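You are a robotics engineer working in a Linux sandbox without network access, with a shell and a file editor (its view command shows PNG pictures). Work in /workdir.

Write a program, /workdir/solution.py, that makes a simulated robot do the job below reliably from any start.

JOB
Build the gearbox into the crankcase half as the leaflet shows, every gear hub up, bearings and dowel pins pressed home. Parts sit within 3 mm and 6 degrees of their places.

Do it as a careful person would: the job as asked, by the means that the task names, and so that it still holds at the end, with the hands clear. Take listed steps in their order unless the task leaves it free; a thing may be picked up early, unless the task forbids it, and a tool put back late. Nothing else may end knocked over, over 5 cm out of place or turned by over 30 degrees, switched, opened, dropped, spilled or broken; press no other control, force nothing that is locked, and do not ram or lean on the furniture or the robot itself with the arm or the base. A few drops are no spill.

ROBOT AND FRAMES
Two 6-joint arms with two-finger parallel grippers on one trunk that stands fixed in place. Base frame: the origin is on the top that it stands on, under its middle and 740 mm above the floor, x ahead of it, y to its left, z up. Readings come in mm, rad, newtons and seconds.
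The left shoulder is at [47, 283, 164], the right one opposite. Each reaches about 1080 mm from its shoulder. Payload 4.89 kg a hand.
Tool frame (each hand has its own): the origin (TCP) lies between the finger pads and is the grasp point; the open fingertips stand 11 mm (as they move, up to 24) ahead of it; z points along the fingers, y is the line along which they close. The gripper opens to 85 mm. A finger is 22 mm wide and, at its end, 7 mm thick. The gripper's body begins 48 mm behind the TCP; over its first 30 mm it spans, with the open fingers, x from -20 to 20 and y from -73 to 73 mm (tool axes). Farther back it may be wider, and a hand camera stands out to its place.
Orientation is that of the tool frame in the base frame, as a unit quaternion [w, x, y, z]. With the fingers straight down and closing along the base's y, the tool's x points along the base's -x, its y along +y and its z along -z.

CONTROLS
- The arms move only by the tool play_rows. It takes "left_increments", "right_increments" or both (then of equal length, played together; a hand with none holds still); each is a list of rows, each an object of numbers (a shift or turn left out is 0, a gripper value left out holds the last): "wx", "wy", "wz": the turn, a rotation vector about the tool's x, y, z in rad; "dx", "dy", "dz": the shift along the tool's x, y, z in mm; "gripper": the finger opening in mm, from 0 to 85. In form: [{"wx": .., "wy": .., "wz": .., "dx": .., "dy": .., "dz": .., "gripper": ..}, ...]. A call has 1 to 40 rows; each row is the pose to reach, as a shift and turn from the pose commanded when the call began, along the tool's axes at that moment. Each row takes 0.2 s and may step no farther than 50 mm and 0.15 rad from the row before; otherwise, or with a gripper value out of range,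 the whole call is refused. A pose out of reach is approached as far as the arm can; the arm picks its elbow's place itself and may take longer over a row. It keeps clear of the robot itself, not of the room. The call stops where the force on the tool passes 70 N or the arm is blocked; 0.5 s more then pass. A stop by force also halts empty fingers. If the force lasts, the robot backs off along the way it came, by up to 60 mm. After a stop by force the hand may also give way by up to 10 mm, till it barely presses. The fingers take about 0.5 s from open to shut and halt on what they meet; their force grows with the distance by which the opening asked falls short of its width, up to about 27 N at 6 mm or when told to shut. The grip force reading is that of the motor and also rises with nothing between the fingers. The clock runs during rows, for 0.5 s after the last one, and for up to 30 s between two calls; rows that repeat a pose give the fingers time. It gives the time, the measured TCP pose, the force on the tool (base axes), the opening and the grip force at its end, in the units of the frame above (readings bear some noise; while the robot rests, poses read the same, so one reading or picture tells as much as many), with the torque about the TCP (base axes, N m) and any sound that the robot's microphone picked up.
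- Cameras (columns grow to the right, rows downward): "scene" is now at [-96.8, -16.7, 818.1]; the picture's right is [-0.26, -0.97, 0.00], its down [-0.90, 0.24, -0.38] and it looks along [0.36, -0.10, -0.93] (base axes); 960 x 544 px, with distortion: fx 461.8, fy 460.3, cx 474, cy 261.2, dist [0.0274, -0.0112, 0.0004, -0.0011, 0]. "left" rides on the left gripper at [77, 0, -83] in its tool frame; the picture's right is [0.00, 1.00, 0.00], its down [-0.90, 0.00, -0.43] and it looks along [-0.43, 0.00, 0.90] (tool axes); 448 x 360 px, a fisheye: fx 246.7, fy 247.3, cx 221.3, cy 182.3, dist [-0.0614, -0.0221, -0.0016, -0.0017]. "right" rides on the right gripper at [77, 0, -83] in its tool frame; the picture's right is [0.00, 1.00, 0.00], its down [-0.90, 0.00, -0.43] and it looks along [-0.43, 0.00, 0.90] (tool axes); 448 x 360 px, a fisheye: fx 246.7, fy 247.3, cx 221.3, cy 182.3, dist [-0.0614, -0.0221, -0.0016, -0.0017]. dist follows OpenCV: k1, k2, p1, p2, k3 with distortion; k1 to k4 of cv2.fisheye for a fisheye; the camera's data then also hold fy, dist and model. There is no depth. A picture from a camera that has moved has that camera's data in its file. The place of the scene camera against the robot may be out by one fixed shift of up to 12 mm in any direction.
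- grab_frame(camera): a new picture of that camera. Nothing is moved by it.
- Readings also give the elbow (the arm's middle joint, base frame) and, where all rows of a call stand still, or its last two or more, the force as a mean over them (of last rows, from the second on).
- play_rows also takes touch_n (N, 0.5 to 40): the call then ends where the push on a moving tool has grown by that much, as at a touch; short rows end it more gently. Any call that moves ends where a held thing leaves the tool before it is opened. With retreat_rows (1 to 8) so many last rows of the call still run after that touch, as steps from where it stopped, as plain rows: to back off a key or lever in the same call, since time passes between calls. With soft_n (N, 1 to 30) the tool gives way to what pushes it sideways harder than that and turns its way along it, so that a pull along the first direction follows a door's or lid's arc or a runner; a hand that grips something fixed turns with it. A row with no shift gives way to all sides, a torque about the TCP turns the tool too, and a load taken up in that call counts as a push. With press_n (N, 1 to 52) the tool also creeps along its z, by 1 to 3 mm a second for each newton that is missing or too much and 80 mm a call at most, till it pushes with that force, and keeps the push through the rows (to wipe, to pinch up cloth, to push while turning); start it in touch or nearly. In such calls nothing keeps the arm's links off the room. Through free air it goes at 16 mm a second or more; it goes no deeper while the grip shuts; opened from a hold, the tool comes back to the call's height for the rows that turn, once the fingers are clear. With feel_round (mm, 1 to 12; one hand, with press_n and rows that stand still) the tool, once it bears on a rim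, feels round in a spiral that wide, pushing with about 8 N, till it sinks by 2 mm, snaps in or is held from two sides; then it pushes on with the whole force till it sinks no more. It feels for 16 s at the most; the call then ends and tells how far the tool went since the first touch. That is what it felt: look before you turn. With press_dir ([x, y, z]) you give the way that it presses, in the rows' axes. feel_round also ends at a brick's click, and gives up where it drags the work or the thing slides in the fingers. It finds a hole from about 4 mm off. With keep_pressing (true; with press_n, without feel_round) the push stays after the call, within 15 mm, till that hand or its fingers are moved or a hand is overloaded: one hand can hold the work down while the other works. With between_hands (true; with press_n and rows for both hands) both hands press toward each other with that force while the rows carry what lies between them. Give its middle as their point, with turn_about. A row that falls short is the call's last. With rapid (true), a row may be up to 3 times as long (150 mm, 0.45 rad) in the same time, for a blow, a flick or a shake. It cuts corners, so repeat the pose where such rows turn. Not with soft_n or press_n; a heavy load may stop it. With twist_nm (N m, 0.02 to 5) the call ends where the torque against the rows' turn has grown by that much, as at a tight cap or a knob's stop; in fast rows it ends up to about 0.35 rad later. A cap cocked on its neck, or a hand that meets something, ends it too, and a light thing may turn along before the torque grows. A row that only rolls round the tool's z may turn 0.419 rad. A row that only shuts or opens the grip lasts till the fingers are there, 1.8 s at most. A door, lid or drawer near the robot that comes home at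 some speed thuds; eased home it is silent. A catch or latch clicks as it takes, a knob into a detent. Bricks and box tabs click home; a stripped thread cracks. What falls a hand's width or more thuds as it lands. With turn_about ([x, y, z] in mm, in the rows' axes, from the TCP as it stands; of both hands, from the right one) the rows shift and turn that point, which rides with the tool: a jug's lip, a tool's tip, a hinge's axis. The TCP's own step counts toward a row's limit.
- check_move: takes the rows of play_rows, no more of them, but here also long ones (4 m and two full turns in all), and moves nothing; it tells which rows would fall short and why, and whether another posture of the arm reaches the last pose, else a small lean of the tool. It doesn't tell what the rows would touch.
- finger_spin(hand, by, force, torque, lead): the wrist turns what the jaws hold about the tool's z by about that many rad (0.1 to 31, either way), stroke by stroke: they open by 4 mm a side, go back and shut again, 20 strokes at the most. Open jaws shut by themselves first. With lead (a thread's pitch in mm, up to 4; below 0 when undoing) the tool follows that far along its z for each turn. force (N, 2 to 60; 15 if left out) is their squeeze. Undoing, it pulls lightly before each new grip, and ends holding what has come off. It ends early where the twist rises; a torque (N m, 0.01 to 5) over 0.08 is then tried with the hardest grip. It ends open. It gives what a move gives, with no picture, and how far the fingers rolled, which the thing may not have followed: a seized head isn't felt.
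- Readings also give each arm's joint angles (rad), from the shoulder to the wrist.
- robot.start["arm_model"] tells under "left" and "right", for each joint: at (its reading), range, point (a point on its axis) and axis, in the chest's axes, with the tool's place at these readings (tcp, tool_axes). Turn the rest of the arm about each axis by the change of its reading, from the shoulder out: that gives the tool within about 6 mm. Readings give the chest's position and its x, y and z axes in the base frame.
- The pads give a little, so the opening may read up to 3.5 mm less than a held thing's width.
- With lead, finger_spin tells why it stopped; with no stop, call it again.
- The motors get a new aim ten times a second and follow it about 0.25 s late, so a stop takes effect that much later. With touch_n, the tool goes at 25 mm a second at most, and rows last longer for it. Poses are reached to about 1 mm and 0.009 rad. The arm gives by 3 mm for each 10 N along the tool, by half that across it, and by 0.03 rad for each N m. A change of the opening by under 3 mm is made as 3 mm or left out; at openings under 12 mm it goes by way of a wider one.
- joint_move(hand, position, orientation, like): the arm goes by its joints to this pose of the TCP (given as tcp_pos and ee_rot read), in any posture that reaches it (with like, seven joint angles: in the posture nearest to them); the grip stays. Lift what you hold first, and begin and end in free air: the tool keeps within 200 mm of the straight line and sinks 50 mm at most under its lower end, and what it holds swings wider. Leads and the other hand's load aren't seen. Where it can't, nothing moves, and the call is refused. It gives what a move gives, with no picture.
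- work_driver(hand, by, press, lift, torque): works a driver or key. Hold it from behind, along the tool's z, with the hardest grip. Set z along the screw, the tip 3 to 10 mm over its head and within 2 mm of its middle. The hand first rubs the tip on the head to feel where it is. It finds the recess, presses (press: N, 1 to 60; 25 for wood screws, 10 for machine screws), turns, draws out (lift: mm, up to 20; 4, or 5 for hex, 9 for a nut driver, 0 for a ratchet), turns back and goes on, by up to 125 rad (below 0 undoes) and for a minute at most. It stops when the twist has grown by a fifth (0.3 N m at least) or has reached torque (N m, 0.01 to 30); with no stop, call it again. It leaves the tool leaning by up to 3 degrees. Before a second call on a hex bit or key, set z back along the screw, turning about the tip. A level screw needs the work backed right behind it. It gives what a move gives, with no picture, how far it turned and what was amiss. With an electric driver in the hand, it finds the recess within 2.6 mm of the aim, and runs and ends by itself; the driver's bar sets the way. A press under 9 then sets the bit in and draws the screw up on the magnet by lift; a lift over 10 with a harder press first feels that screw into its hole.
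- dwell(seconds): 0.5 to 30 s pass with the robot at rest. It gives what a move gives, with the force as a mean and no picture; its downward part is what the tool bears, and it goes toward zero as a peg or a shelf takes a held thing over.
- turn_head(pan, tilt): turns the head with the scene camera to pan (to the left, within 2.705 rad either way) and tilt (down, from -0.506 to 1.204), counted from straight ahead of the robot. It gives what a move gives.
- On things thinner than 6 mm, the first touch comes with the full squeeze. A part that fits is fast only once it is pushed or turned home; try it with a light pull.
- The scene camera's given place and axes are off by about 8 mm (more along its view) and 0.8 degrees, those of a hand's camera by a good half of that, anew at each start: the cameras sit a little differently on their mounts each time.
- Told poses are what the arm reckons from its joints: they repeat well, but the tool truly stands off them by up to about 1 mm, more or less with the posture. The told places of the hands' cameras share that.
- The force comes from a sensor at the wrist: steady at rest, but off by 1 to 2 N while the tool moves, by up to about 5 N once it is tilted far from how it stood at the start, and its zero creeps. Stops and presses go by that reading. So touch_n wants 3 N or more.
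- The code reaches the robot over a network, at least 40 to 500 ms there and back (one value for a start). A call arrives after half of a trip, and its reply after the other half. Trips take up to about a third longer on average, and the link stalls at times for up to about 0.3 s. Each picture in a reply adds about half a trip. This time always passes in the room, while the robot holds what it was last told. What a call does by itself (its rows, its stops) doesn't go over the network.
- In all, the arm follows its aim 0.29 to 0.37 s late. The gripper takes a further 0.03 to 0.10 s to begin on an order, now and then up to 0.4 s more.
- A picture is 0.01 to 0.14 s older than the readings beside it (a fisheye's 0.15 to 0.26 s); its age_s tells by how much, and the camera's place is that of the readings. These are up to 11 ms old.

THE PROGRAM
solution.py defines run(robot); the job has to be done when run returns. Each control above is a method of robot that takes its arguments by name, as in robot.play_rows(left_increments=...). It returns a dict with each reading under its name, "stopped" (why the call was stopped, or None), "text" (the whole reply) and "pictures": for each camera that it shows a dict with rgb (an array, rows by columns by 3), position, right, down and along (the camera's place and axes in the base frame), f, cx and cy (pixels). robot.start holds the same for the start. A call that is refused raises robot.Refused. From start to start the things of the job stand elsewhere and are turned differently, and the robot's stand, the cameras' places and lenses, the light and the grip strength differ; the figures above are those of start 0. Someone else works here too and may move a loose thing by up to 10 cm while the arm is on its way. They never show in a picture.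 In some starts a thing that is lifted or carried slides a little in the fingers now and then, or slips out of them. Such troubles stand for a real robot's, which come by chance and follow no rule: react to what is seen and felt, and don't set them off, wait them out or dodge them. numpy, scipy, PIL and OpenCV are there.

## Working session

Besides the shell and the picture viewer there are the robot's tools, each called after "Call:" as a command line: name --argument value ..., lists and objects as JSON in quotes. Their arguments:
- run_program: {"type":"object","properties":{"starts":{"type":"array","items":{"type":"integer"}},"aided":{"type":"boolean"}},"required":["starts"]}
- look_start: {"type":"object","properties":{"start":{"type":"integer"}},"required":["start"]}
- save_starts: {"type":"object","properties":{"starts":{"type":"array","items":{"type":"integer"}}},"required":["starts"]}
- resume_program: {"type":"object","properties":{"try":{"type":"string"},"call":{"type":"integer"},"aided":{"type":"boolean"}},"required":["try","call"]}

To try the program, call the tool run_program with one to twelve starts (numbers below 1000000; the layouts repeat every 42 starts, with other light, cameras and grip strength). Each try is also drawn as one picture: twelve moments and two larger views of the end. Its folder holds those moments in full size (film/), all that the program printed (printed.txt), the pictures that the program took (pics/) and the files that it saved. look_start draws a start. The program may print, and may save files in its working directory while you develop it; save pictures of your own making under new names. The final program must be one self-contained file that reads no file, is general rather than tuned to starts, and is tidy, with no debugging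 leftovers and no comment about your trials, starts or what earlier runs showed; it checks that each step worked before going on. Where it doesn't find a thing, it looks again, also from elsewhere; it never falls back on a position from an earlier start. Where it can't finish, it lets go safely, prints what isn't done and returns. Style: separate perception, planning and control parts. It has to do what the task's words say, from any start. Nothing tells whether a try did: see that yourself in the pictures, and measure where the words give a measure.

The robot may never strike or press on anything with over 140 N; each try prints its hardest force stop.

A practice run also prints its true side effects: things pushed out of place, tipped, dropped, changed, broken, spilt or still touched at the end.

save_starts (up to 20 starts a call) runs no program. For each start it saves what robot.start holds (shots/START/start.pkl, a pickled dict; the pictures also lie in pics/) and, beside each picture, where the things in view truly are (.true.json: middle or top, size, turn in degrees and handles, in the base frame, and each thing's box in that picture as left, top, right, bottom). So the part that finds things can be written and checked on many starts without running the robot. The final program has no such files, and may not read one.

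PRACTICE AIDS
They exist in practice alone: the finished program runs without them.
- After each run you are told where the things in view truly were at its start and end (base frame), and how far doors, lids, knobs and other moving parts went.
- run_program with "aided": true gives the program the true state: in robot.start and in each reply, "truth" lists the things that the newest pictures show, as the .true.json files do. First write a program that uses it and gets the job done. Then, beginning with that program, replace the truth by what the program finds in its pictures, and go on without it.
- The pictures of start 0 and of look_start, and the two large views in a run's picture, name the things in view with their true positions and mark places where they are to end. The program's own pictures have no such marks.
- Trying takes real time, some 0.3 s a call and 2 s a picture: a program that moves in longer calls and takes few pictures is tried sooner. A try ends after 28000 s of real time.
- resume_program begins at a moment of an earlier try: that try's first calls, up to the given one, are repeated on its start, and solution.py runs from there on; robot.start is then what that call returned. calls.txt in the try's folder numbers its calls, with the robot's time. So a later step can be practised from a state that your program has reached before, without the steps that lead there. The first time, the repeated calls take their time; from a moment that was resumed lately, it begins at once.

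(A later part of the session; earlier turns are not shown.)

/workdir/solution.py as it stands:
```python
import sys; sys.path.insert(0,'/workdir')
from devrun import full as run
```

```bash
cd /workdir && cat m5.py | head -60; grep -n "SHORT\|blocked" runs/018_*/log.txt | cut -c1-200; grep -n -B6 -A1 "met something" runs/018_start2/log.txt | head -40 | cut -c1-160
```

```text
from dev import *; from kin0 import *
import re
O=pickle.load(open('runs/008_start0/probe.pkl','rb'))
def seg(a,b,c,d):
    t=np.linspace(0,1,40)[:,None]; P=a+t*(b-a); v=d-c; u=np.clip((P-c)@v/(v@v+1e-9),0,1); return np.linalg.norm(P-c-u[:,None]*v,axis=1).min()
def caps(h,q):
    c=chain(h,q);B,et,E,W1,W2,W3,p,R=[c[k] for k in 'B et E W1 W2 W3 p R'.split()];z=np.array([0,0,1.]);T=lambda *v:p+R@v
    S=B-138*et;A=R[:,2]
    return dict(base=(B-160*z,B+20*z,60),sh=(B-38*et,B-158*et,60),up=(S,S+400*c['up'],50),elb=(E-20*et,E-140*et,55),fo=(E+10*c['fo'],E+390*c['fo'],38),w1=(W1+20*et,W1-120*et,40),w2=(W2-10*c['a6'],W2+110*c['a6'],40),w3=(W3-20*A,W3+100*A,40),
      body=(T(0,0,-140),T(0,0,-100),38),cam=(T(85,0,-98),T(85,0,-98),18),box=(T(-40,0,-100),T(-40,0,-105),22),lk=(T(0,-60,-80),T(0,60,-80),18),lk2=(T(0,-60,-40),T(0,60,-40),16),tip=(T(0,-48,0),T(0,48,0),11))
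A=np.array
mast=dict(foot=(A([0,0,0.]),A([0,0,10.]),50),plate=(A([-90,0,90.]),A([42,0,90.]),25),pole=(A([-10,0,100.]),A([-100,0,800.]),17))
res=[]
for o in O:
    m=re.search(r'\(row (\d+): (.*?); short by ([\d.]+) mm and ([\d.]+) rad',o['text'])
    if not m: continue
    k=int(m[1]);s=float(m[3]);n=len(o['rows']);p0,R0=o['p0'];L=np.linalg.norm(A(o['p'])-p0);f=k/n-s/L
    p=p0+f*(A(o['p'])-p0);R=R0@Rot.from_rotvec(f*Rot.from_matrix(R0.T@o['R']).as_rotvec()).as_matrix()
    q=ik('right',p,R);C=caps('right',q);D=caps('left',o['q']['left']);d=[]
    for a in list(C)[4:]:
        for b in ('base','sh','up'):
            if a=='fo' and b=='up': continue
            d.append((seg(*C[a][:2],*C[b][:2])-C[a][2]-C[b][2],a,b))
    for a in list(C)[8:]: d.append((seg(*C[a][:2],*C['fo'][:2])-C[a][2]-38,a,'fo'))
    for a in C:
        for b in mast: d.append((seg(*C[a][:2],*mast[b][:2])-C[a][2]-mast[b][2],a,b))
        for b in D: d.append((seg(*C[a][:2],*D[b][:2])-C[a][2]-D[b][2],a,'o'+b))
    d.sort();res.append((d[0][1:],round(d[0][0]),round(s),round(q[2],2),d[1][1:],round(d[1][0])))
import collections
G=collections.defaultdict(list)
for r in res:G[r[0]].append(r)
for k,v in G.items():
    x=[r[1] for r in v];print(k,len(v),np.percentile(x,[0,25,50,75,100]).round(), 'q4',min(r[3] for r in v),max(r[3] for r in v), collections.Counter(r[4] for r in v).most_common(2))
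print()
from scipy.optimize import least_squares
L=[]
for o in O:
    m=re.search(r'\(row (\d+): (.*?); short by ([\d.]+) mm and ([\d.]+) rad',o['text'])
    if not m or 'body' not in m[2] or o['p'][1]<-100: continue
    k=int(m[1]);s=float(m[3]);n=len(o['rows']);p0,R0=o['p0'];LL=np.linalg.norm(A(o['p'])-p0);f=k/n-s/LL
    p=p0+f*(A(o['p'])-p0);R=R0@Rot.from_rotvec(f*Rot.from_matrix(R0.T@o['R']).as_rotvec()).as_matrix()
    q=ik('right',p,R);L.append((caps('right',q),p,s))
def dist(C,v):
    M=dict(pole=(A([v[0],0,100.]),A([v[1],0,800.]),v[2]),foot=(A([0,0,0.]),A([0,0,v[3]]),v[4]),plate=(A([-90,0,90.]),A([v[5],0,90.]),v[6]))
    return min((seg(*C[a][:2],*M[b][:2])-C[a][2]-M[b][2],a,b) for a in C for b in M)
f=least_squares(lambda v:[dist(C,v)[0] for C,_,_ in L],[-10,-50,25,30,55,0,25],loss='soft_l1',f_scale=4,diff_step=1e-2,max_nfev=25);print(f.x.round(),np.sort(f.fun).round())
for C,p,s in L:
    d=dist(C,f.x)
    if d[1] in('elb','up') or abs(d[0])>10: print(d,p.round(),C['elb'][1].round(),s)
runs/018_start10/log.txt:106:      [86] r n6t4 [235.6, -464.7, 44.0] F [-1.7, -0.2, 0.3] w 40.1 t 339.4  !!SHORT 
runs/018_start10/log.txt:115:      [92] r n6t4 [234.9, -464.9, 46.3] F [-0.9, -0.4, 0.8] w 40.1 t 350.7  !!SHORT 
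runs/018_start15/log.txt:498:      [406] r n13 [-42.4, -220.1, 207.0] F [-0.7, 0.1, -1.3] w 85.0 t 763.2 !!STOP stopped in row 12 (right hand): the arm was blocked (arm near the robot's body); the com
runs/018_start2/log.txt:125:      [101] l n6t3 [248.0, 568.4, 39.0] F [0.9, -0.6, 0.8] w 26.4 t 223.1  !!SHORT 
runs/018_start2/log.txt:137:      [110] l n6t4 [247.1, 568.6, 42.5] F [-0.1, -0.7, 0.1] w 32.5 t 235.1  !!SHORT 
runs/018_start2/log.txt:181:      [142] l n6t4 [246.7, 568.4, 42.1] F [0.7, 0.1, 0.5] w 32.5 t 282.6  !!SHORT 
runs/018_start2/log.txt:250:      [193] l n6t3 [247.9, 568.3, 38.6] F [-0.4, 0.0, 0.8] w 26.4 t 381.9  !!SHORT 
runs/018_start6/log.txt:120:      [99] r n5 [133.8, 312.9, 94.6] F [0.5, 0.2, -0.7] w 40.3 t 216.7  !!SHORT 
runs/018_start6/log.txt:126:      [103] r n5 [131.2, 314.0, 96.6] F [0.0, 0.0, -0.6] w 40.3 t 224.5  !!SHORT 
143-      [114] l n5 [246.8, 568.2, 66.6] F [-0.1, -0.6, 0.6] w 40.5 t 241.3  
144-      [115] pic left #32
145-      [116] l n1 [246.9, 568.3, 66.6] F [0.1, -0.2, 0.4] w 40.5 t 242.9  
146-      [117] l n1 [246.6, 569.2, 65.3] F [0.5, -0.1, 0.4] w 40.5 t 243.8  
147-   found 0.9 [0.1 0.4 0.5] False grasp z 34.3 n 14
148-      [118] l n6t4 [246.8, 568.6, 40.1] F [0.7, -0.5, 0.5] w 32.5 t 245.8  
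149:the fingers met something beside the small black gear; trying again
150-      [119] l n6 [246.8, 568.4, 101.5] F [0.0, 0.5, -0.4] w 32.5 t 247.9  
--
154-      [122] l n5 [246.6, 567.9, 67.9] F [0.6, -0.4, 0.8] w 40.5 t 252.3  
155-      [123] pic left #34
156-      [124] l n1 [247.2, 568.6, 66.0] F [0.3, 0.1, 0.9] w 40.5 t 253.8  
157-      [125] l n1 [247.2, 568.4, 67.1] F [-0.2, 0.2, 1.0] w 40.5 t 254.8  
158-   found 0.92 [0.  0.6 0.5] False grasp z 34.3 n 14
159-      [126] l n6t4 [247.3, 568.1, 40.5] F [0.3, -0.5, 0.6] w 32.5 t 256.7  
160:the fingers met something beside the small black gear; trying again
161-      [127] l n6 [246.7, 568.1, 102.2] F [1.1, 0.0, -0.3] w 32.5 t 258.8  
--
165-      [130] l n5 [246.9, 568.6, 69.0] F [0.1, -0.4, 0.4] w 40.5 t 263.4  
166-      [131] pic left #36
167-      [132] l n1 [247.1, 567.0, 66.4] F [0.4, -0.7, 0.1] w 40.5 t 265.5  
168-      [133] l n1 [246.7, 569.2, 66.5] F [0.2, -0.3, 0.7] w 40.5 t 266.5  
169-   found 0.93 [0.3 0.9 0.5] False grasp z 34.3 n 14
170-      [134] l n6t4 [246.4, 568.4, 40.4] F [0.4, -0.2, 0.7] w 32.5 t 268.5  
171:the fingers met something beside the small black gear; trying again
172-      [135] l n6 [246.0, 568.9, 103.4] F [-0.1, -0.9, -0.4] w 32.5 t 270.5  
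--
187-      [146] l n5 [246.6, 567.8, 66.6] F [0.3, -1.0, 0.8] w 40.5 t 291.0  
188-      [147] pic left #40
189-      [148] l n1 [246.5, 567.7, 65.7] F [0.4, -0.9, 0.1] w 40.5 t 293.0  
190-      [149] l n1 [247.6, 568.1, 66.9] F [0.1, -0.7, 0.6] w 40.5 t 294.0  
191-   found 0.93 [0.1 0.8 0.5] False grasp z 34.3 n 14
192-      [150] l n6t4 [247.0, 568.4, 40.9] F [0.5, -0.4, 1.0] w 32.5 t 296.0  
193:the fingers met something beside the small black gear; trying again
194-      [151] l n6 [247.0, 568.1, 101.4] F [-0.3, -0.4, 0.0] w 32.5 t 298.0  
--
199-      [155] l n5 [246.6, 567.9, 68.7] F [0.4, -0.2, 0.5] w 40.5 t 309.7  
200-      [156] pic left #42
201-      [157] l n1 [247.7, 568.2, 65.7] F [0.4, -0.2, 1.2] w 40.5 t 311.2  
202-      [158] l n1 [246.9, 567.8, 66.7] F [0.3, -0.1, 0.1] w 40.5 t 312.2  
```

```bash
cd /workdir && ls && wc -l src/*.py && cat build.py && cat devrun.py && cat lg.sh
```

```text
__pycache__
ba.pkl
ba.py
build.py
cases.pkl
crops.py
data.py
dev.py
dev2.py
devrun.py
kin0.py
lay.py
lg.sh
m1.py
m2.py
m3.py
m4.py
m5.py
mont.py
o1.txt
o2.txt
pics
runs
shots
sol.py
solution.py
src
src_v016
start0
t1.py
t10.py
t11.py
t12.py
t13.py
t2.py
t3.py
t4.py
t5.py
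t6.py
t7.py
t8.py
t9.py
tr.py
v
  307 src/a_base.py
  290 src/b_robot.py
  202 src/c_picture.py
  255 src/d_parts.py
  344 src/f_plan.py
  209 src/g_control.py
  407 src/h_job.py
 2014 total
import glob,sys
src=''.join(open(f).read() for f in sorted(glob.glob('/workdir/src/*.py')))
open('/workdir/sol.py','w').write(src)
if 'final' in sys.argv: open('/workdir/solution.py','w').write(src)
import sys; sys.path.insert(0,'/workdir')
import pickle,time,traceback,functools,os
from sol import *
import sol
K={k.name:k for k in KINDS}
np.set_printoptions(suppress=True,linewidth=220,precision=1)
class Log:
    "robot wrapper that keeps pictures with truth and readings"
    def __init__(s,robot,verbose=True):
        s.r=robot; s.start=robot.start; s.Refused=robot.Refused; s.last=robot.start; s.shots=[]; s.truth={}; s.verbose=verbose; s.tag=''; s.n=0; s.note(robot.start)
    def note(s,r):
        seen={}
        for t in r.get('truth') or []: seen.setdefault(t['name'],[]).append(t)
        for k,v in seen.items():
            if k!='dowel pin' or len(v)>=2 or k not in s.truth: s.truth[k]=v
        s.seen=seen
        for c,p in (r.get('pictures') or {}).items():
            s.shots.append(dict(cam=c,data=dict(p),truth=r.get('truth'),tag=s.tag,call=s.n,state={k:v for k,v in s.last.items() if k.startswith(('left_','right_'))}))
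    def __getattr__(s,name):
        def f(**kw):
            r=getattr(s.r,name)(**kw); s.n+=1
            if 'left_tcp_pos' in r: s.last=r
            if r.get('pictures'): s.note(r)
            if name=='play_rows':
                h='left' if 'left_increments' in kw else 'right'; st=r['stopped'] or ''
                st='TOUCH' if 'as much as was asked' in st else st and '!!STOP '+st[:110]
                if any('out of reach' in k for k in r): st+=' !!SHORT'
                print(f"      [{s.n}] {h[0]} n{len(kw[h+'_increments'])}{'t%g'%kw['touch_n'] if 'touch_n' in kw else ''}",r[h+'_tcp_pos'],'F',r[h+'_force'],'w',r[h+'_width'],'t',r['time'],st,r.get('heard') or '')
            elif name=='grab_frame': print(f"      [{s.n}] pic {kw['camera']} #{len(s.shots)-1}")
            return r
        return f
    def save(s,extra=None): pickle.dump((s.shots,extra),open('shots.pkl','wb'))
def part_of(t):
    k=K[t['name']]; c=np.array(t['centre'],float); y=t['yaw']*DEG
    if 45<t['tilt']<135: return Part(k,lying_pose(k,c,y-90*DEG))
    if k.jaws: c=c-24.5*heading(y)
    return Part(k,level_pose(c[0],c[1],y))
short=lambda k:''.join(w[:2] for w in k.name.replace('smallest','XS').replace('largest','XL').split()[:2])
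class Traced(Job):
    def err(s,p,fresh=False):
        ts=(s.robot.seen if fresh else s.robot.truth).get(p.kind.name,[])
        if not ts: return None,None
        t=min(ts,key=lambda t:norm(t['centre']-p.middle)); return t['centre']-p.middle,t
    def stock(s):
        o=[]
        for p in s.room.loose:
            e,t=s.err(p); o.append(f"{short(p.kind)}{'' if p.sure else '?'}{'L' if p.lying else ''}:{p.score:.2f}/{p.pixel:.1f}"+('' if e is None else f"/{norm(e[:2]):.0f}"+'!!!'*bool(norm(e[:2])>15)))
        print('   stock',len(o),' '.join(o))
    def find_case(s):
        s.robot.tag='scene'; super().find_case(); print('   case',s.room.case.p,round(s.room.case.yaw/DEG),'leaflet',s.room.leaflet.p,s.room.leaflet_half)
    def calibrate_hand(s,h):
        s.robot.tag='cal'; o=super().calibrate_hand(h); print('   cal',h,len(o),s.arms[h].mount*[1,1,1,57,57,57],s.cases.get(h) and s.cases[h].p); return o
    def survey(s,*a):
        s.robot.tag='survey'; t=time.process_time(); super().survey(*a); s.stock(); print('   survey cpu',round(time.process_time()-t))
    def look_at(s,t): print('   look_at',t); return super().look_at(t)
    def choose(s,step,*a):
        t=time.process_time(); part,m=super().choose(step,*a)
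        print(f"{step.kind.name}: {m.hand} {'fit' if m.fits else 'SHIFT'} cost {m.cost:.1f} at {part.middle} drop {m.goal.p[2]-step.seat if m.fits else 0:.1f} tilt {np.arccos(-m.grasp.R[2,2].clip(-1,1))/DEG:.0f} cpu {time.process_time()-t:.0f} t {s.robot.last['time']}"); return part,m
    def home_in(s,arm,part,grasp):
        s.robot.tag='look '+part.kind.name
        try: g=super().home_in(arm,part,grasp)
        except Elsewhere: s.stock(); raise
        e,t=s.err(part,True); print('   found',round(part.score,2),e,t and part.shows_yaw and round(wrap(part_of(t).yaw-part.yaw,np.pi)/DEG,1),'grasp z',round(grasp.p[2],1),'n',len(s.room.loose)); s.robot.tag='held '+part.kind.name; return g
    def carry_over(s,step,move):
        super().carry_over(step,move); arm=s.arms[move.hand]; sh=s.robot.shots[-1]['state']; w,x,y,z=sh[arm.hand+'_ee_rot']
        pose=Pose(np.array(sh[arm.hand+'_tcp_pos']),Rotation.from_quat([x,y,z,w]).as_matrix()); p=Part(step.kind,pose@arm.held.pose); e,t=s.err(p,True)
        print('   inhand',e,t and t['tilt'],t and step.kind.jaws and round(wrap(t['yaw']*DEG-p.yaw)/DEG))
    def lower(s,step,arm,end):
        n=s.robot.n; super().lower(step,arm,end); print('   lowered in',s.robot.n-n,'calls')
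    def reach_top(s,step,arm):
        arm=super().reach_top(step,arm); print('   proud',round(arm.tips-step.top,1),arm.push); return arm
    def rework(s,*a): print('   !!REWORK'); return super().rework(*a)
    def do_step(s,step):
        super().do_step(step); s.dump(f'job_{len(s.room.built)}.pkl')
    def prepare(s): super().prepare(); s.dump('job_0.pkl')
    def dump(s,name='job.pkl',**more):
        r=s.robot; s.robot=None
        for a in s.arms.values(): a.robot=None
        pickle.dump((s,more),open(name,'wb')); s.robot=r
        for a in s.arms.values(): a.robot=r
        print('dumped',name,'after call',r.n,'t',r.last['time'],'cpu',round(time.process_time()))
def load(name,r):
    j,more=pickle.load(open(name,'rb')); j.robot=r
    for a in j.arms.values(): a.robot=r
    for p in j.room.loose+[a.held for a in j.arms.values() if a.held]: p.kind=K[p.kind.name]
    j.room.built=LEAFLET[:len(j.room.built)]
    return j,more
def verdict(j):
    "truth at the end, from the head camera (aided runs only)"
    r=j.robot; r.truth={}; r.grab_frame(camera='scene'); bad=[]
    if not r.truth: return
    for st in LEAFLET:
        want=Part(st.kind,j.room.seat(st)); e,t=j.err(want)
        if e is None: bad.append(short(st.kind)+':unseen')
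        elif norm(e[:2])>2.2 or abs(e[2])>0.6 or (t['tilt']>4 and not(st.kind is DOWEL and t['tilt']>176)) or st.kind.jaws and abs(wrap(t['yaw']*DEG-want.yaw))>3*DEG: bad.append(f"{short(st.kind)}:{e} {t['tilt']} {t['yaw']}")
    print('VERDICT','ok' if not bad else bad)
def logged(f):
    def run(robot):
        out=sys.stdout; sys.stdout=open('log.txt','w',buffering=1); r=Log(robot); extra=None
        try: extra=f(r)
        except Exception: traceback.print_exc(file=sys.stdout); print('CRASH',file=out)
        r.save(extra); sys.stdout=out
    return run
@logged
def full(r):
    made=[]
    def make(robot): made.append(Traced(robot)); return made[0]
    sol.Job=make; sol.run(r)
    if made[0].room: verdict(made[0])
#!/bin/bash
grep -v "^      \[.*[0-9]  *$\|^      \[.*pic\|TOUCH *$\|^dumped" runs/$1/log.txt | cut -c1-${2:-260}
```

```bash
cd /workdir && cat src/a_base.py src/b_robot.py
```

```text
"""Build the gearbox into the crankcase half, in the order of the leaflet.

Lengths are in mm and angles in rad, in the base frame unless noted.
The file has five parts: models, perception, planning, control and the job itself.
"""
from dataclasses import dataclass, replace
from functools import cached_property
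from itertools import takewhile

import cv2
import numpy as np
from scipy.optimize import least_squares
from scipy.sparse.csgraph import dijkstra
from scipy.spatial.transform import Rotation

# ======================================================================================
# Models: geometry, the parts and the crankcase
# ======================================================================================

HANDS = ("left", "right")
UP = np.array([0.0, 0.0, 1.0])
DOWN = np.diag([-1.0, 1.0, -1.0])       # fingers down, camera toward -x
DEG = np.pi / 180
TURNS = np.arange(0, 360, 10) * DEG


class Trouble(Exception):
    """A step did not work; the text says why."""


class Slipped(Trouble):
    """The held part has left the fingers."""


class Elsewhere(Trouble):
    """A part does not lie as the plan took it to."""


class NoWay(Trouble):
    """There is no route for an arm."""


class Stuck(Trouble):
    """A part is on its shaft or in its hole, but not home."""


def rot(axis, angle):
    """Rotation matrices about a coordinate axis, for any array of angles."""
    angle = np.asarray(angle, float)
    matrix = np.zeros(angle.shape + (3, 3))
    i, j = (axis + 1) % 3, (axis + 2) % 3
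    matrix[..., axis, axis] = 1
    matrix[..., i, i] = matrix[..., j, j] = np.cos(angle)
    matrix[..., j, i] = np.sin(angle)
    matrix[..., i, j] = -np.sin(angle)
    return matrix


def to_rotvec(matrix):
    return Rotation.from_matrix(matrix).as_rotvec()


def from_rotvec(vector):
    return Rotation.from_rotvec(vector).as_matrix()


def norm(vector):
    return np.linalg.norm(vector, axis=-1)


def wrap(angle, period=2 * np.pi):
    return (angle + period / 2) % period - period / 2


def heading(angle):
    """Level unit vectors at these angles."""
    angle = np.asarray(angle, float)
    return np.stack([np.cos(angle), np.sin(angle), 0 * angle], -1)


def at_height(point, z):
    return np.array([point[0], point[1], z], float)


def circle(radius, count=36):
    return radius * heading(np.arange(count) * 2 * np.pi / count)


@dataclass
class Pose:
    """A place and a turn; both may carry leading array dimensions."""
    p: np.ndarray
    R: np.ndarray

    def __matmul__(self, other):
        return Pose(self.p + (self.R @ other.p[..., None])[..., 0], self.R @ other.R)

    def __getitem__(self, index):
        return Pose(self.p[index], self.R[index])

    def inverse(self):
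        back = np.swapaxes(self.R, -1, -2)
        return Pose(-(back @ self.p[..., None])[..., 0], back)

    def apply(self, points):
        return np.asarray(points, float) @ self.R.T + self.p

    def moved(self, shift):
        return Pose(self.p + shift, self.R)

    def toward(self, other, share):
        turn = from_rotvec(share * to_rotvec(self.R.T @ other.R))
        return Pose(self.p + share * (other.p - self.p), self.R @ turn)

    @property
    def yaw(self):
        return np.arctan2(self.R[..., 1, 0], self.R[..., 0, 0])


def level_pose(x, y, yaw=0.0, z=0.0):
    return Pose(np.array([x, y, z], float), rot(2, yaw))


class Grid:
    """A level square raster: columns run along x and rows along y."""

    def __init__(self, middle, half, step, z=0.0):
        self.step, self.z = step, z
        counts = np.ceil(np.broadcast_to(half, 2) / step).astype(int)
        self.origin = np.asarray(middle, float)[:2] - counts * step
        self.shape = (2 * counts[1] + 1, 2 * counts[0] + 1)

    def points(self):
        rows, columns = np.indices(self.shape)
        return np.stack([self.origin[0] + columns * self.step, self.origin[1] + rows * self.step,
                         np.full(self.shape, self.z)], -1)

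    def widened(self, cells):
        counts = np.array(self.shape[::-1]) // 2
        return Grid(self.place(*counts), (counts + cells - 0.5) * self.step, self.step, self.z)

    def place(self, column, row):
        return self.origin + np.array([column, row]) * self.step

    def paint(self, shapes, count):
        """Paint (label, outline) pairs one over the other. Returns a soft mask for each of the labels 1 to count."""
        fine = 3
        image = np.zeros((self.shape[0] * fine, self.shape[1] * fine), np.uint8)
        for label, outline in shapes:
            cells = (outline[:, :2] - self.origin) / self.step * fine + (fine - 1) / 2
            cv2.fillPoly(image, [np.round(cells * 16).astype(np.int32)], label, shift=4)
        return [cv2.resize((image == label).astype(np.float32), self.shape[::-1], interpolation=cv2.INTER_AREA)
                for label in range(1, count + 1)]


# The crankcase's frame lies on the table between the shafts, x toward the drum's socket.
THIN, THICK, RAIL, SOCKET = (0.0, 26.25), (0.0, -26.25), (46.0, 0.0), (75.6, 0.0)
DOWEL_HOLES = ((0.0, 83.2), (0.0, -91.4))
BOLT_HOLES = ((-56.6, -12.92), (-48.52, 43.68), (44.89, 60.08), (92.66, 28.5),
              (100.96, -21.19), (56.76, -57.44), (-43.51, -66.45))
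RIM_CIRCLES = ((0.0, 28.5, 51.2), (0.2, -27.7, 58.5), (75.7, 0.0, 33.2))
RIM_Z, RIM_WIDTH = 48.5, 5.3
SHAFT_TOP, SHOULDER, RAIL_TOP, SOCKET_TOP = 108.5, 94.0, 94.0, 35.0
CASE_MIDDLE = (22.0, -4.0, RIM_Z)


def rim_outline(inset=0.0):
    """The rim's outer edge in the crankcase's frame: the hull of three circles."""
    normals = circle(1.0, 72)[:, :2]
    circles = np.array(RIM_CIRCLES)
    chosen = circles[np.argmax(normals @ circles[:, :2].T + circles[:, 2], axis=1)]
    return chosen[:, :2] + normals * (chosen[:, 2:] - inset)


@dataclass(frozen=True)
class Kind:
    """A sort of part. Its frame lies at its foot, z up its axis, x toward a fork's jaws."""
    name: str
    family: str
    colour: str
    slices: tuple       # (radius, from z, to z) of the round pieces
    bore: float         # radius of the hole along the axis
    grip: float         # width between the pads
    grip_z: float       # height of the fingertips over its foot when it is taken upright
    period: int = 0     # degrees of turn after which it looks the same; 0 if it is round
    jaws: float = 0.0   # inner radius of a fork's jaws

    @property
    def radius(self):
        return max(piece[0] for piece in self.slices)

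    @property
    def height(self):
        return max(piece[2] for piece in self.slices)

    @property
    def taken_by_hub(self):
        return self.family == "gear" and self.grip_z >= self.slices[0][2]


FORK_REACH, FORK_BLADE = 53.0, 4.0


def gear(size, colour, diameter):
    hub, bore = (11.0, 7.7) if colour == "black" else (15.0, 10.2)
    # Fingertips that rest on the face keep a gear from tipping. One with no face to speak of is taken by its teeth.
    grip, grip_z = (2 * hub, 10.0) if diameter > 2 * hub + 10 else (diameter - 2.5, 2.0)
    return Kind(f"{size} {colour} gear", "gear", colour, ((diameter / 2, 0, 10), (hub, 10, 17)), bore, grip, grip_z)


BLACK_GEARS = [gear(size, "black", diameter) for size, diameter in
               (("smallest", 27.5), ("small", 38.0), ("large", 47.0), ("largest", 55.0))]
SILVER_GEARS = [gear(size, "silver", diameter) for size, diameter in
                (("largest", 80.0), ("large", 69.5), ("small", 61.0), ("smallest", 52.5))]
WIDE_FORK = Kind("wide shift fork", "fork", "orange", ((8.7, 0, 16),), 5.3, 17.3, 5.5, 360, 15.9)
NARROW_FORK = Kind("narrow shift fork", "fork", "yellow", ((8.7, 0, 16),), 5.3, 17.3, 5.5, 360, 11.7)
DRUM = Kind("shift drum", "drum", "black", ((6, 0, 12), (16, 12, 64), (13.5, 64, 70)), 0.0, 32.0, 40.0, 60)
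SMALL_BEARING = Kind("small ball bearing", "bearing", "orange", ((16, 0, 10),), 6.0, 32.0, 2.5)
LARGE_BEARING = Kind("large ball bearing", "bearing", "blue", ((20, 0, 12),), 8.5, 40.0, 2.5)
DOWEL = Kind("dowel pin", "dowel", "yellow", ((5, 0, 20),), 0.0, 10.0, 13.0)
BLOCK = Kind("wooden block", "block", "orange", ((22, 0, 14),), 6.0, 34.0, 4.0, 90)
KINDS = BLACK_GEARS + SILVER_GEARS + [WIDE_FORK, NARROW_FORK, DRUM, SMALL_BEARING, LARGE_BEARING, DOWEL, BLOCK]


@dataclass(frozen=True)
class Step:
    """One part's place in the crankcase: heights are those of the part's foot."""
    kind: Kind
    place: tuple
    entry: float        # where it meets its shaft or hole
    seat: float         # where it is home
    toward: tuple = None  # the shaft that a fork's jaws go round

    @property
    def yaw(self):
        return np.arctan2(*np.subtract(self.toward, self.place)[::-1]) if self.toward else 0.0

    @property
    def top(self):
        return self.seat + self.kind.height

    @property
    def pressed(self):
        return self.kind.family in ("bearing", "dowel")


def gear_pair(level):
    return [Step(gears[level], shaft, SHAFT_TOP, 26.0 + 17 * level)
            for gears, shaft in ((BLACK_GEARS, THIN), (SILVER_GEARS, THICK))]


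LEAFLET = (gear_pair(0) + gear_pair(1) + [Step(WIDE_FORK, RAIL, RAIL_TOP, 53.0, THICK)]
           + gear_pair(2) + [Step(NARROW_FORK, RAIL, RAIL_TOP, 70.0, THIN)] + gear_pair(3)
           + [Step(DRUM, SOCKET, SOCKET_TOP, 23.0),
              Step(SMALL_BEARING, THIN, SHAFT_TOP, 95.0), Step(LARGE_BEARING, THICK, SHAFT_TOP, 95.0)]
           + [Step(DOWEL, hole, RIM_Z, 40.0) for hole in DOWEL_HOLES])


@dataclass(eq=False)
class Part:
    """A part as it was found."""
    kind: Kind
    pose: Pose
    score: float = 1.0  # how well it matched
    pixel: float = 0.0  # mm to a pixel where it was seen

    @property
    def lying(self):
        return abs(self.pose.R[2, 2]) < 0.5

    @property
    def shows_yaw(self):
        return self.lying or self.kind.period > 0

    @property
    def sure(self):
        """Whether it was seen well enough to leave no doubt; from afar, a standing drum looks like a lying one."""
        return (self.pixel < (1.2 if self.kind is DRUM else 2.0)
                and self.score > (0.68 if self.kind.family in ("gear", "dowel") else 0.45))

    @property
    def yaw(self):
        """Where a fork's jaws point, or the top of a lying part."""
        return np.arctan2(self.pose.R[1, 2], self.pose.R[0, 2]) if self.lying else self.pose.yaw

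    @property
    def middle(self):
        return self.pose.apply([24.0 if self.kind.jaws else 0.0, 0.0, self.kind.height / 2])

    def columns(self):
        """Upright cylinders (x, y, radius, top) that enclose it."""
        kind = self.kind
        if self.lying:
            count = int(kind.height / kind.radius) + 1
            along = np.linspace(0.6 * kind.radius, kind.height - 0.6 * kind.radius, count)
            return [(*self.pose.apply([0, 0, z])[:2], 1.2 * kind.radius, 2 * kind.radius) for z in along]
        x, y, z = self.pose.p
        found = [(x, y, radius, z + top) for radius, _, top in kind.slices]
        if kind.jaws:
            found += [(*self.pose.apply([along, 0, 0])[:2], radius, z + FORK_BLADE)
                      for along, radius in ((16, 8), (28, 8), (FORK_REACH - 2, kind.jaws + 5))]
        return found


def lying_pose(kind, middle, yaw):
    """A drum or dowel on its side, its axis pointing along yaw."""
    return Pose(at_height(middle, kind.radius) - heading(yaw) * kind.height / 2, rot(2, yaw) @ rot(1, np.pi / 2))


# ======================================================================================
# Models: the robot and the room
# ======================================================================================

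SHOULDER_AT = np.array([60.0, 420.0, 164.0])    # the left arm; the right one is its mirror image
MIRROR = np.diag([1.0, -1.0, 1.0])
UPPER_ARM, FOREARM, SIDE_OFFSET, WRIST, HAND_LENGTH = 425.0, 392.0, 134.0, 100.0, 242.0
JOINT_LOW = np.array([-2.917, -1.608, 0.3, -1.102, 0.37, -2.934])      # short of the stops and of stretched postures
JOINT_HIGH = np.array([2.917, 1.905, 2.812, 4.715, 2.77, 2.934])
CAMERA_IN_TOOL = Pose(np.array([77.0, 0.0, -83.0]),
                      np.array([[0, 1, 0], [-0.9026, 0, -0.4305], [-0.4305, 0, 0.9026]]).T)
MAST = (((0, 0, 0), (0, 0, 8), 50), ((-5, 0, 100), (-165, 0, 850), 20), ((-120, 0, 830), (-120, 0, 850), 70))
MAST_PLATE = ((-110, -27, 45), (62, 27, 102))
LEAFLET_HALF, LEAFLET_SLOPE = 210.0, 1.98     # half its width, and how steeply its sheet rises from its foot
OWN_GAP, OTHER_GAP, ROOM_GAP = 24.0, 20.0, 20.0   # kept from the same arm, the other arm, the furniture
TRAVEL_FLOOR = 72.0                           # hands travel above the tallest loose part, wherever it may stand


def other(hand):
    return HANDS[1 - HANDS.index(hand)]


def fingertip(width):
    """How far the fingertips stand ahead of the TCP at this opening."""
    return np.sqrt(57.5 ** 2 - (width / 2 - 5.7) ** 2) - 33


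def posture_of(hand, pose):
    """The arm's posture for a tool pose: (swing, wrist out, wrist up, pitch, wrist turn, tool turn)."""
    p, R = (pose.p @ MIRROR, MIRROR @ pose.R @ MIRROR) if hand == "right" else (pose.p, pose.R)
    d = p - HAND_LENGTH * R[..., 2] - SHOULDER_AT
    out = np.sqrt(np.maximum(d[..., 0] ** 2 + d[..., 1] ** 2 - SIDE_OFFSET ** 2, 0.0))
    swing = wrap(-np.arctan2(d[..., 1], d[..., 0]) - np.arctan2(SIDE_OFFSET, out))
    rest = rot(2, swing) @ R @ DOWN
    pitch = np.arctan2(rest[..., 0, 2], rest[..., 2, 2])
    posture = np.stack([swing, out - WRIST * np.cos(pitch), d[..., 2] + WRIST * np.sin(pitch), pitch,
                        np.arccos(np.clip(rest[..., 1, 2], -1, 1)),
                        np.arctan2(rest[..., 1, 0], rest[..., 1, 1])], -1)
    return np.where((out > 0)[..., None], posture, [0, 0, 0, 0, 0, 0])


def joints_of(posture):
    swing, out, up, pitch, wrist, tool = np.moveaxis(posture, -1, 0)
    bend = (out ** 2 + up ** 2 - UPPER_ARM ** 2 - FOREARM ** 2) / (2 * UPPER_ARM * FOREARM)
    elbow = np.arccos(np.clip(bend, -1, 1))
    lift = np.arctan2(out, up) - np.arctan2(FOREARM * np.sin(elbow), UPPER_ARM + FOREARM * np.cos(elbow))
    return np.stack([swing, lift, elbow, lift + elbow - pitch, wrist, tool], -1)


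def reach_gap(posture):
    """Ample where the joints are within their ranges; else below zero, the more so the farther out they are."""
    joints = joints_of(posture)
    spare = np.minimum(joints - JOINT_LOW, JOINT_HIGH - joints).min(-1)
    return np.where(spare > 0, 99.0, 200 * spare - 20)


class Body:
    """An arm in one or many postures: its tool's pose and its links as capsules."""

    def __init__(self, hand, posture):
        swing, lift, elbow, _, wrist, tool = np.moveaxis(joints_of(posture), -1, 0)
        pitch, turn = posture[..., 3], rot(2, -swing)
        flip = MIRROR if hand == "right" else np.eye(3)
        side = turn[..., 1] @ flip
        along = lambda a: (np.sin(a)[..., None] * turn[..., 0] + np.cos(a)[..., None] * UP) @ flip
        upper, fore, link = along(lift), along(lift + elbow), along(pitch + np.pi / 2)
        R = flip @ turn @ rot(1, pitch) @ rot(0, wrist - np.pi / 2) @ rot(2, tool) @ DOWN @ flip
        base = SHOULDER_AT @ flip + 0 * side
        joint = base + UPPER_ARM * upper - 7 * side
        first = joint + FOREARM * fore
        second = first - 127 * side
        third = second + WRIST * link
        self.tool = Pose(third + HAND_LENGTH * R[..., 2], R)
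        at = lambda *point: self.tool.p + R @ np.array(point, float)
        self.links = [
            (base - 160 * UP, base + 20 * UP, 60), (base - 38 * side, base - 158 * side, 60),
            (base - 138 * side, base - 138 * side + 400 * upper, 50), (joint - 20 * side, joint - 140 * side, 55),
            (joint + 10 * fore, joint + 390 * fore, 38), (first + 20 * side, first - 120 * side, 40),
            (second - 10 * link, second + 110 * link, 40), (at(0, 0, -262), at(0, 0, -100), 39),
            (at(45, 0, -105), at(85, 0, -98), 18), (at(-40, 0, -100), at(-40, 0, -105), 22),
            (at(0, -58, -80), at(0, 58, -80), 18), (at(0, -58, -42), at(0, 58, -42), 16),
            (at(0, -48, 0), at(0, 48, 0), 11)]

    def balls(self, first, last=13):
        """Some of the links as rows of balls: centres and radii."""
        counts = (3, 3, 9, 3, 11, 4, 4, 6, 3, 1, 5, 5, 5)
        centres, radii = [], []
        for (start, end, radius), count in list(zip(self.links, counts))[first:last]:
            centres += [start + share * (end - start) for share in np.linspace(0, 1, count)]
            radii += [radius] * count
        return np.stack(centres, -2), np.array(radii, float)


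def hand_balls(width):
    """The gripper in detail, as balls (x, y, z, radius) in the tool's frame."""
    half, tip, balls = width / 2, fingertip(width), []
    for side in (-1, 1):
        for x in (-10, -5, 0, 5, 10):
            balls += [(x, side * (half + out), tip - back, 1) for out, back in
                      ((1, 1), (6, 1), (12, 6), (1, 12), (12, 14), (12, 24), (1, 24), (1, 36))]
        for share in np.linspace(0, 1, 4):
            y, z = (half + 20) * (1 - share) + 60 * share, (tip - 44) * (1 - share) - 66 * share
            balls += [(x, side * y, z, 10) for x in (-9, 9)]
        balls += [(x, side * (half + 14), tip - 33, 7) for x in (-7, 7)]
        balls += [(0, side * 55, -50, 19)] * bool(width > 50)
    balls += [(x, y, -58, 10) for x in (-18, 0, 18) for y in (-28, -14, 0, 14, 28)]
    balls += [(0, 0, -100, 39), (0, 0, -140, 39), (85, 0, -98, 21), (58, 0, -105, 18), (0, 0, -200, 41),
              (-44, -9, -97, 15), (-44, 9, -97, 15), (-44, 0, -112, 19)]
    return np.array(balls, float)


def finger_balls(tool, width):
    """Balls that cover the fingers in the hand camera's picture: centres and radii."""
    balls = hand_balls(width)
    balls = balls[balls[:, 2] > -70]
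    balls[:, 1] += 3 * np.sign(balls[:, 1]) * (balls[:, 2] > -40)
    return tool.apply(balls[:, :3]), balls[:, 3] + 3


def mast_balls():
    """The mast and the arms' feet as balls that cover them in a picture: centres and radii."""
    balls = [(0, 0, z, 54) for z in (0, 25)] + [(x, 0, z, 34) for x in range(-100, 55, 15) for z in (70, 95)]
    balls += [(-5 - 160 * share, 0, 100 + 750 * share, 24) for share in np.linspace(0, 0.7, 24)]
    balls += [(SHOULDER_AT[0], side * SHOULDER_AT[1], 0, 82) for side in (-1, 1)]
    balls = np.array(balls, float)
    return balls[:, :3], balls[:, 3]


def part_balls(part):
    """A held part as balls; its pose is given in the tool's frame."""
    kind = part.kind
    ring = circle(kind.radius - 4, 12)
    points = np.vstack([ring + z * UP for z in np.arange(4, kind.height, 12)])
    if kind.jaws:
        points = np.vstack([points, [(x, y, 4) for x, y in ((20, 0), (35, 0), (52, 17), (52, -17))]])
    return np.c_[part.pose.apply(points), np.full(len(points), 4.0)]


def hand_and_load(tool, width, held=None):
    """The gripper and what it holds as balls in the room: centres and radii."""
    balls = hand_balls(width) if held is None else np.vstack([hand_balls(width), part_balls(held)])
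    return tool.p[..., None, :] + balls[:, :3] @ np.swapaxes(tool.R, -1, -2), balls[:, 3]


def lowest(balls):
    centres, radii = balls
    return (centres[..., 2] - radii).min(-1)


def capsule_gap(balls, capsules):
    """The least distance between balls and capsules; both may vary from posture to posture."""
    centres, radii = balls
    gap = np.inf
    for start, end, radius in capsules:
        start = np.asarray(start, float)[..., None, :]
        axis, offset = np.asarray(end, float)[..., None, :] - start, centres - start
        share = np.clip(np.sum(offset * axis, -1) / np.sum(axis * axis, -1), 0, 1)
        gap = np.minimum(gap, (norm(offset - share[..., None] * axis) - radii).min(-1) - radius)
    return gap


def box_distance(points, low, high):
    outside = np.maximum(np.subtract(low, points), np.subtract(points, high))
    return norm(np.maximum(outside, 0)) + np.minimum(outside.max(-1), 0)


def prism_distance(sideways, above):
    return np.where((sideways > 0) & (above > 0), np.hypot(sideways, above), np.maximum(sideways, above))


class Room:
    """What stands round the robot. The furniture is fixed against the crankcase."""

    FURNITURE = (((440, -2000, -900), (900, 2000, 2000)),        # wall behind the table
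                 ((-2000, 775, -900), (900, 1200, 2000)),        # wall to the left
                 ((-2000, 370, -900), (-340, 1200, 240)),        # tool cabinet
                 ((-2000, 370, -900), (-620, 1200, 520)),        # tool box on it
                 ((-70, -1500, -50), (240, -470, 35)),           # parts of the neighbouring job
                 ((-70, -1500, -50), (240, -740, 110)),
                 ((215, -1500, -50), (440, -650, 280)))          # its leaflet
    OUTLINE = Grid((20, 0), 200, 1.0)

    def __init__(self, case):
        self.case = case
        self.leaflet_from_case = level_pose(215, -15)   # until it is found, it counts as wide and near
        self.leaflet_half = 280.0
        self.loose = []                                 # parts on the table
        self.built = []                                 # steps that are done
        inside = (self.OUTLINE.paint([(1, rim_outline())], 1)[0] > 0.5).astype(np.uint8)
        self.rim = (cv2.distanceTransform(1 - inside, cv2.DIST_L2, 0) - cv2.distanceTransform(inside, cv2.DIST_L2, 0))

    @property
    def leaflet(self):
        """The pose of the middle of the leaflet's foot."""
        return self.case @ self.leaflet_from_case

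    def safe_height(self, point):
        """The height from which a hand over this point is free to go its way."""
        return SHAFT_TOP + 10 if norm(at_height(point - self.case.p, 0)) < 75 else TRAVEL_FLOOR + 3

    def seat(self, step, z=None, turn=0.0):
        """The pose of a step's part over its place, its foot at height z."""
        z = step.seat if z is None else z
        turn = np.asarray(turn, float)
        place = self.case.apply(at_height(step.place, z))
        return Pose(place + np.zeros(turn.shape + (3,)), rot(2, self.case.yaw + step.yaw + turn))

    def table_grid(self, step):
        return Grid(self.case.apply([40, 150, 0]), (410, 640), step, 8.0)

    def on_table(self, points):
        """Which points are on the part of the table that belongs to this job."""
        x, y, _ = np.moveaxis(self.case.inverse().apply(points), -1, 0)
        return (x > -365) & (x < 440) & (y < 770) & ((y > -485) | (x < -70))

    def solids(self):
        """The crankcase and the leaflet as convex pieces, each given by its corners."""
        prism = lambda outline, top: np.vstack([np.c_[outline[:, :2], np.full(len(outline), z)] for z in (0, top)])
        pieces = [prism(rim_outline(-3), RIM_Z), prism(np.array([(-42, -110), (-42, 104), (70, 104), (70, -110)]), 16)]
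        pieces += [prism(circle(radius, 12)[:, :2] + place, top) for place, radius, top in
                   ((THIN, 28, SHAFT_TOP), (THICK, 30, SHAFT_TOP), (RAIL, 9, RAIL_TOP), (SOCKET, 16, RAIL_TOP),
                    (DOWEL_HOLES[0], 10, 62), (DOWEL_HOLES[1], 10, 62))]
        tent = [(x, side * (self.leaflet_half + 6), z) for side in (-1, 1) for x, z in ((-8, 0), (134, 270), (200, 0))]
        return [self.case.apply(piece) for piece in pieces] + [self.leaflet.apply(tent)]

    def columns(self, skip=None):
        posts = [(THIN, 7.5, SHOULDER), (THIN, 6, SHAFT_TOP), (THICK, 10, SHOULDER), (THICK, 8.5, SHAFT_TOP),
                 (RAIL, 5, RAIL_TOP), (SOCKET, 13, SOCKET_TOP)]
        posts += [(hole, 7, RIM_Z) for hole in BOLT_HOLES] + [(hole, 9.5, RIM_Z) for hole in DOWEL_HOLES]
        found = [(*self.case.apply(at_height(place, 0))[:2], radius, top) for place, radius, top in posts]
        for part in self.loose + [Part(step.kind, self.seat(step)) for step in self.built]:
            if part is not skip:
                found += part.columns()
        return np.array(found)

    def leaflet_distance(self, points):
        x, y, z = np.moveaxis(self.leaflet.inverse().apply(points), -1, 0)
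        face = np.maximum(0.45 * z - 0.89 * x, z - 270)
        return prism_distance(np.abs(y) - self.leaflet_half, face)

    def furniture_gap(self, balls):
        centres, radii = balls
        local = self.case.inverse().apply(centres)
        gaps = [box_distance(local, low, high) for low, high in self.FURNITURE]
        gaps += [self.leaflet_distance(centres), centres[..., 2], box_distance(centres, *MAST_PLATE) + 8]
        return (np.min(gaps, axis=0) - radii).min(-1)

    def things_gap(self, balls, skip=None):
        """The least distance of balls from the table and what stands on it."""
        centres, radii = balls
        gaps = np.minimum(centres[..., 2], self.leaflet_distance(centres) - 4)
        low = centres[..., 2] - radii < SHAFT_TOP + 40
        if low.any():
            points = centres[low]
            local = self.case.inverse().apply(points)
            cells = np.clip(np.round(local[:, :2] - self.OUTLINE.origin), 0, len(self.rim) - 1).astype(int)
            wall = self.rim[cells[:, 1], cells[:, 0]]
            near = np.min([prism_distance(np.maximum(wall, -wall - RIM_WIDTH), points[:, 2] - RIM_Z),
                           prism_distance(wall, points[:, 2] - 26),
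                           box_distance(local, (-42, -110, -10), (70, 104, 16)),
                           box_distance(points, *MAST_PLATE) - 5], axis=0)
            least, most = points.min(0) - 60, points.max(0) + 60
            for x, y, radius, top in self.columns(skip):
                if least[0] < x + radius and x - radius < most[0] and least[1] < y + radius and y - radius < most[1]:
                    sideways = np.hypot(points[:, 0] - x, points[:, 1] - y) - radius
                    near = np.minimum(near, prism_distance(sideways, points[:, 2] - top))
            gaps[low] = np.minimum(gaps[low], near)
        return (gaps - radii).min(-1)

    def arm_gap(self, hand, posture, idle=None):
        """The arm's room to spare from itself, the mast, the furniture and the other arm (given its posture)."""
        body = Body(hand, posture)
        far, wrists = body.balls(5), body.balls(1, 7)
        gaps = [reach_gap(posture),
                capsule_gap(far, body.links[:3]) - OWN_GAP,
                capsule_gap(body.balls(4, 5), body.links[:2]) - OWN_GAP,
                capsule_gap(body.balls(8), body.links[4:5]) - OWN_GAP,
                capsule_gap(body.balls(1), MAST) - OWN_GAP,
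                self.furniture_gap(wrists) - ROOM_GAP,
                self.furniture_gap(body.balls(7, 10)) - 4,
                self.things_gap(body.balls(2, 7)) - 15,
                self.arms_gap(hand, body.balls(1), idle)]
        return np.min(gaps, axis=0)

    @staticmethod
    def arms_gap(hand, balls, idle):
        links = Body(other(hand), np.array([0, 300, 300, 0, 1.5, 0.]) if idle is None else idle).links
        return capsule_gap(balls, links[:1] if idle is None else links) - OTHER_GAP
```

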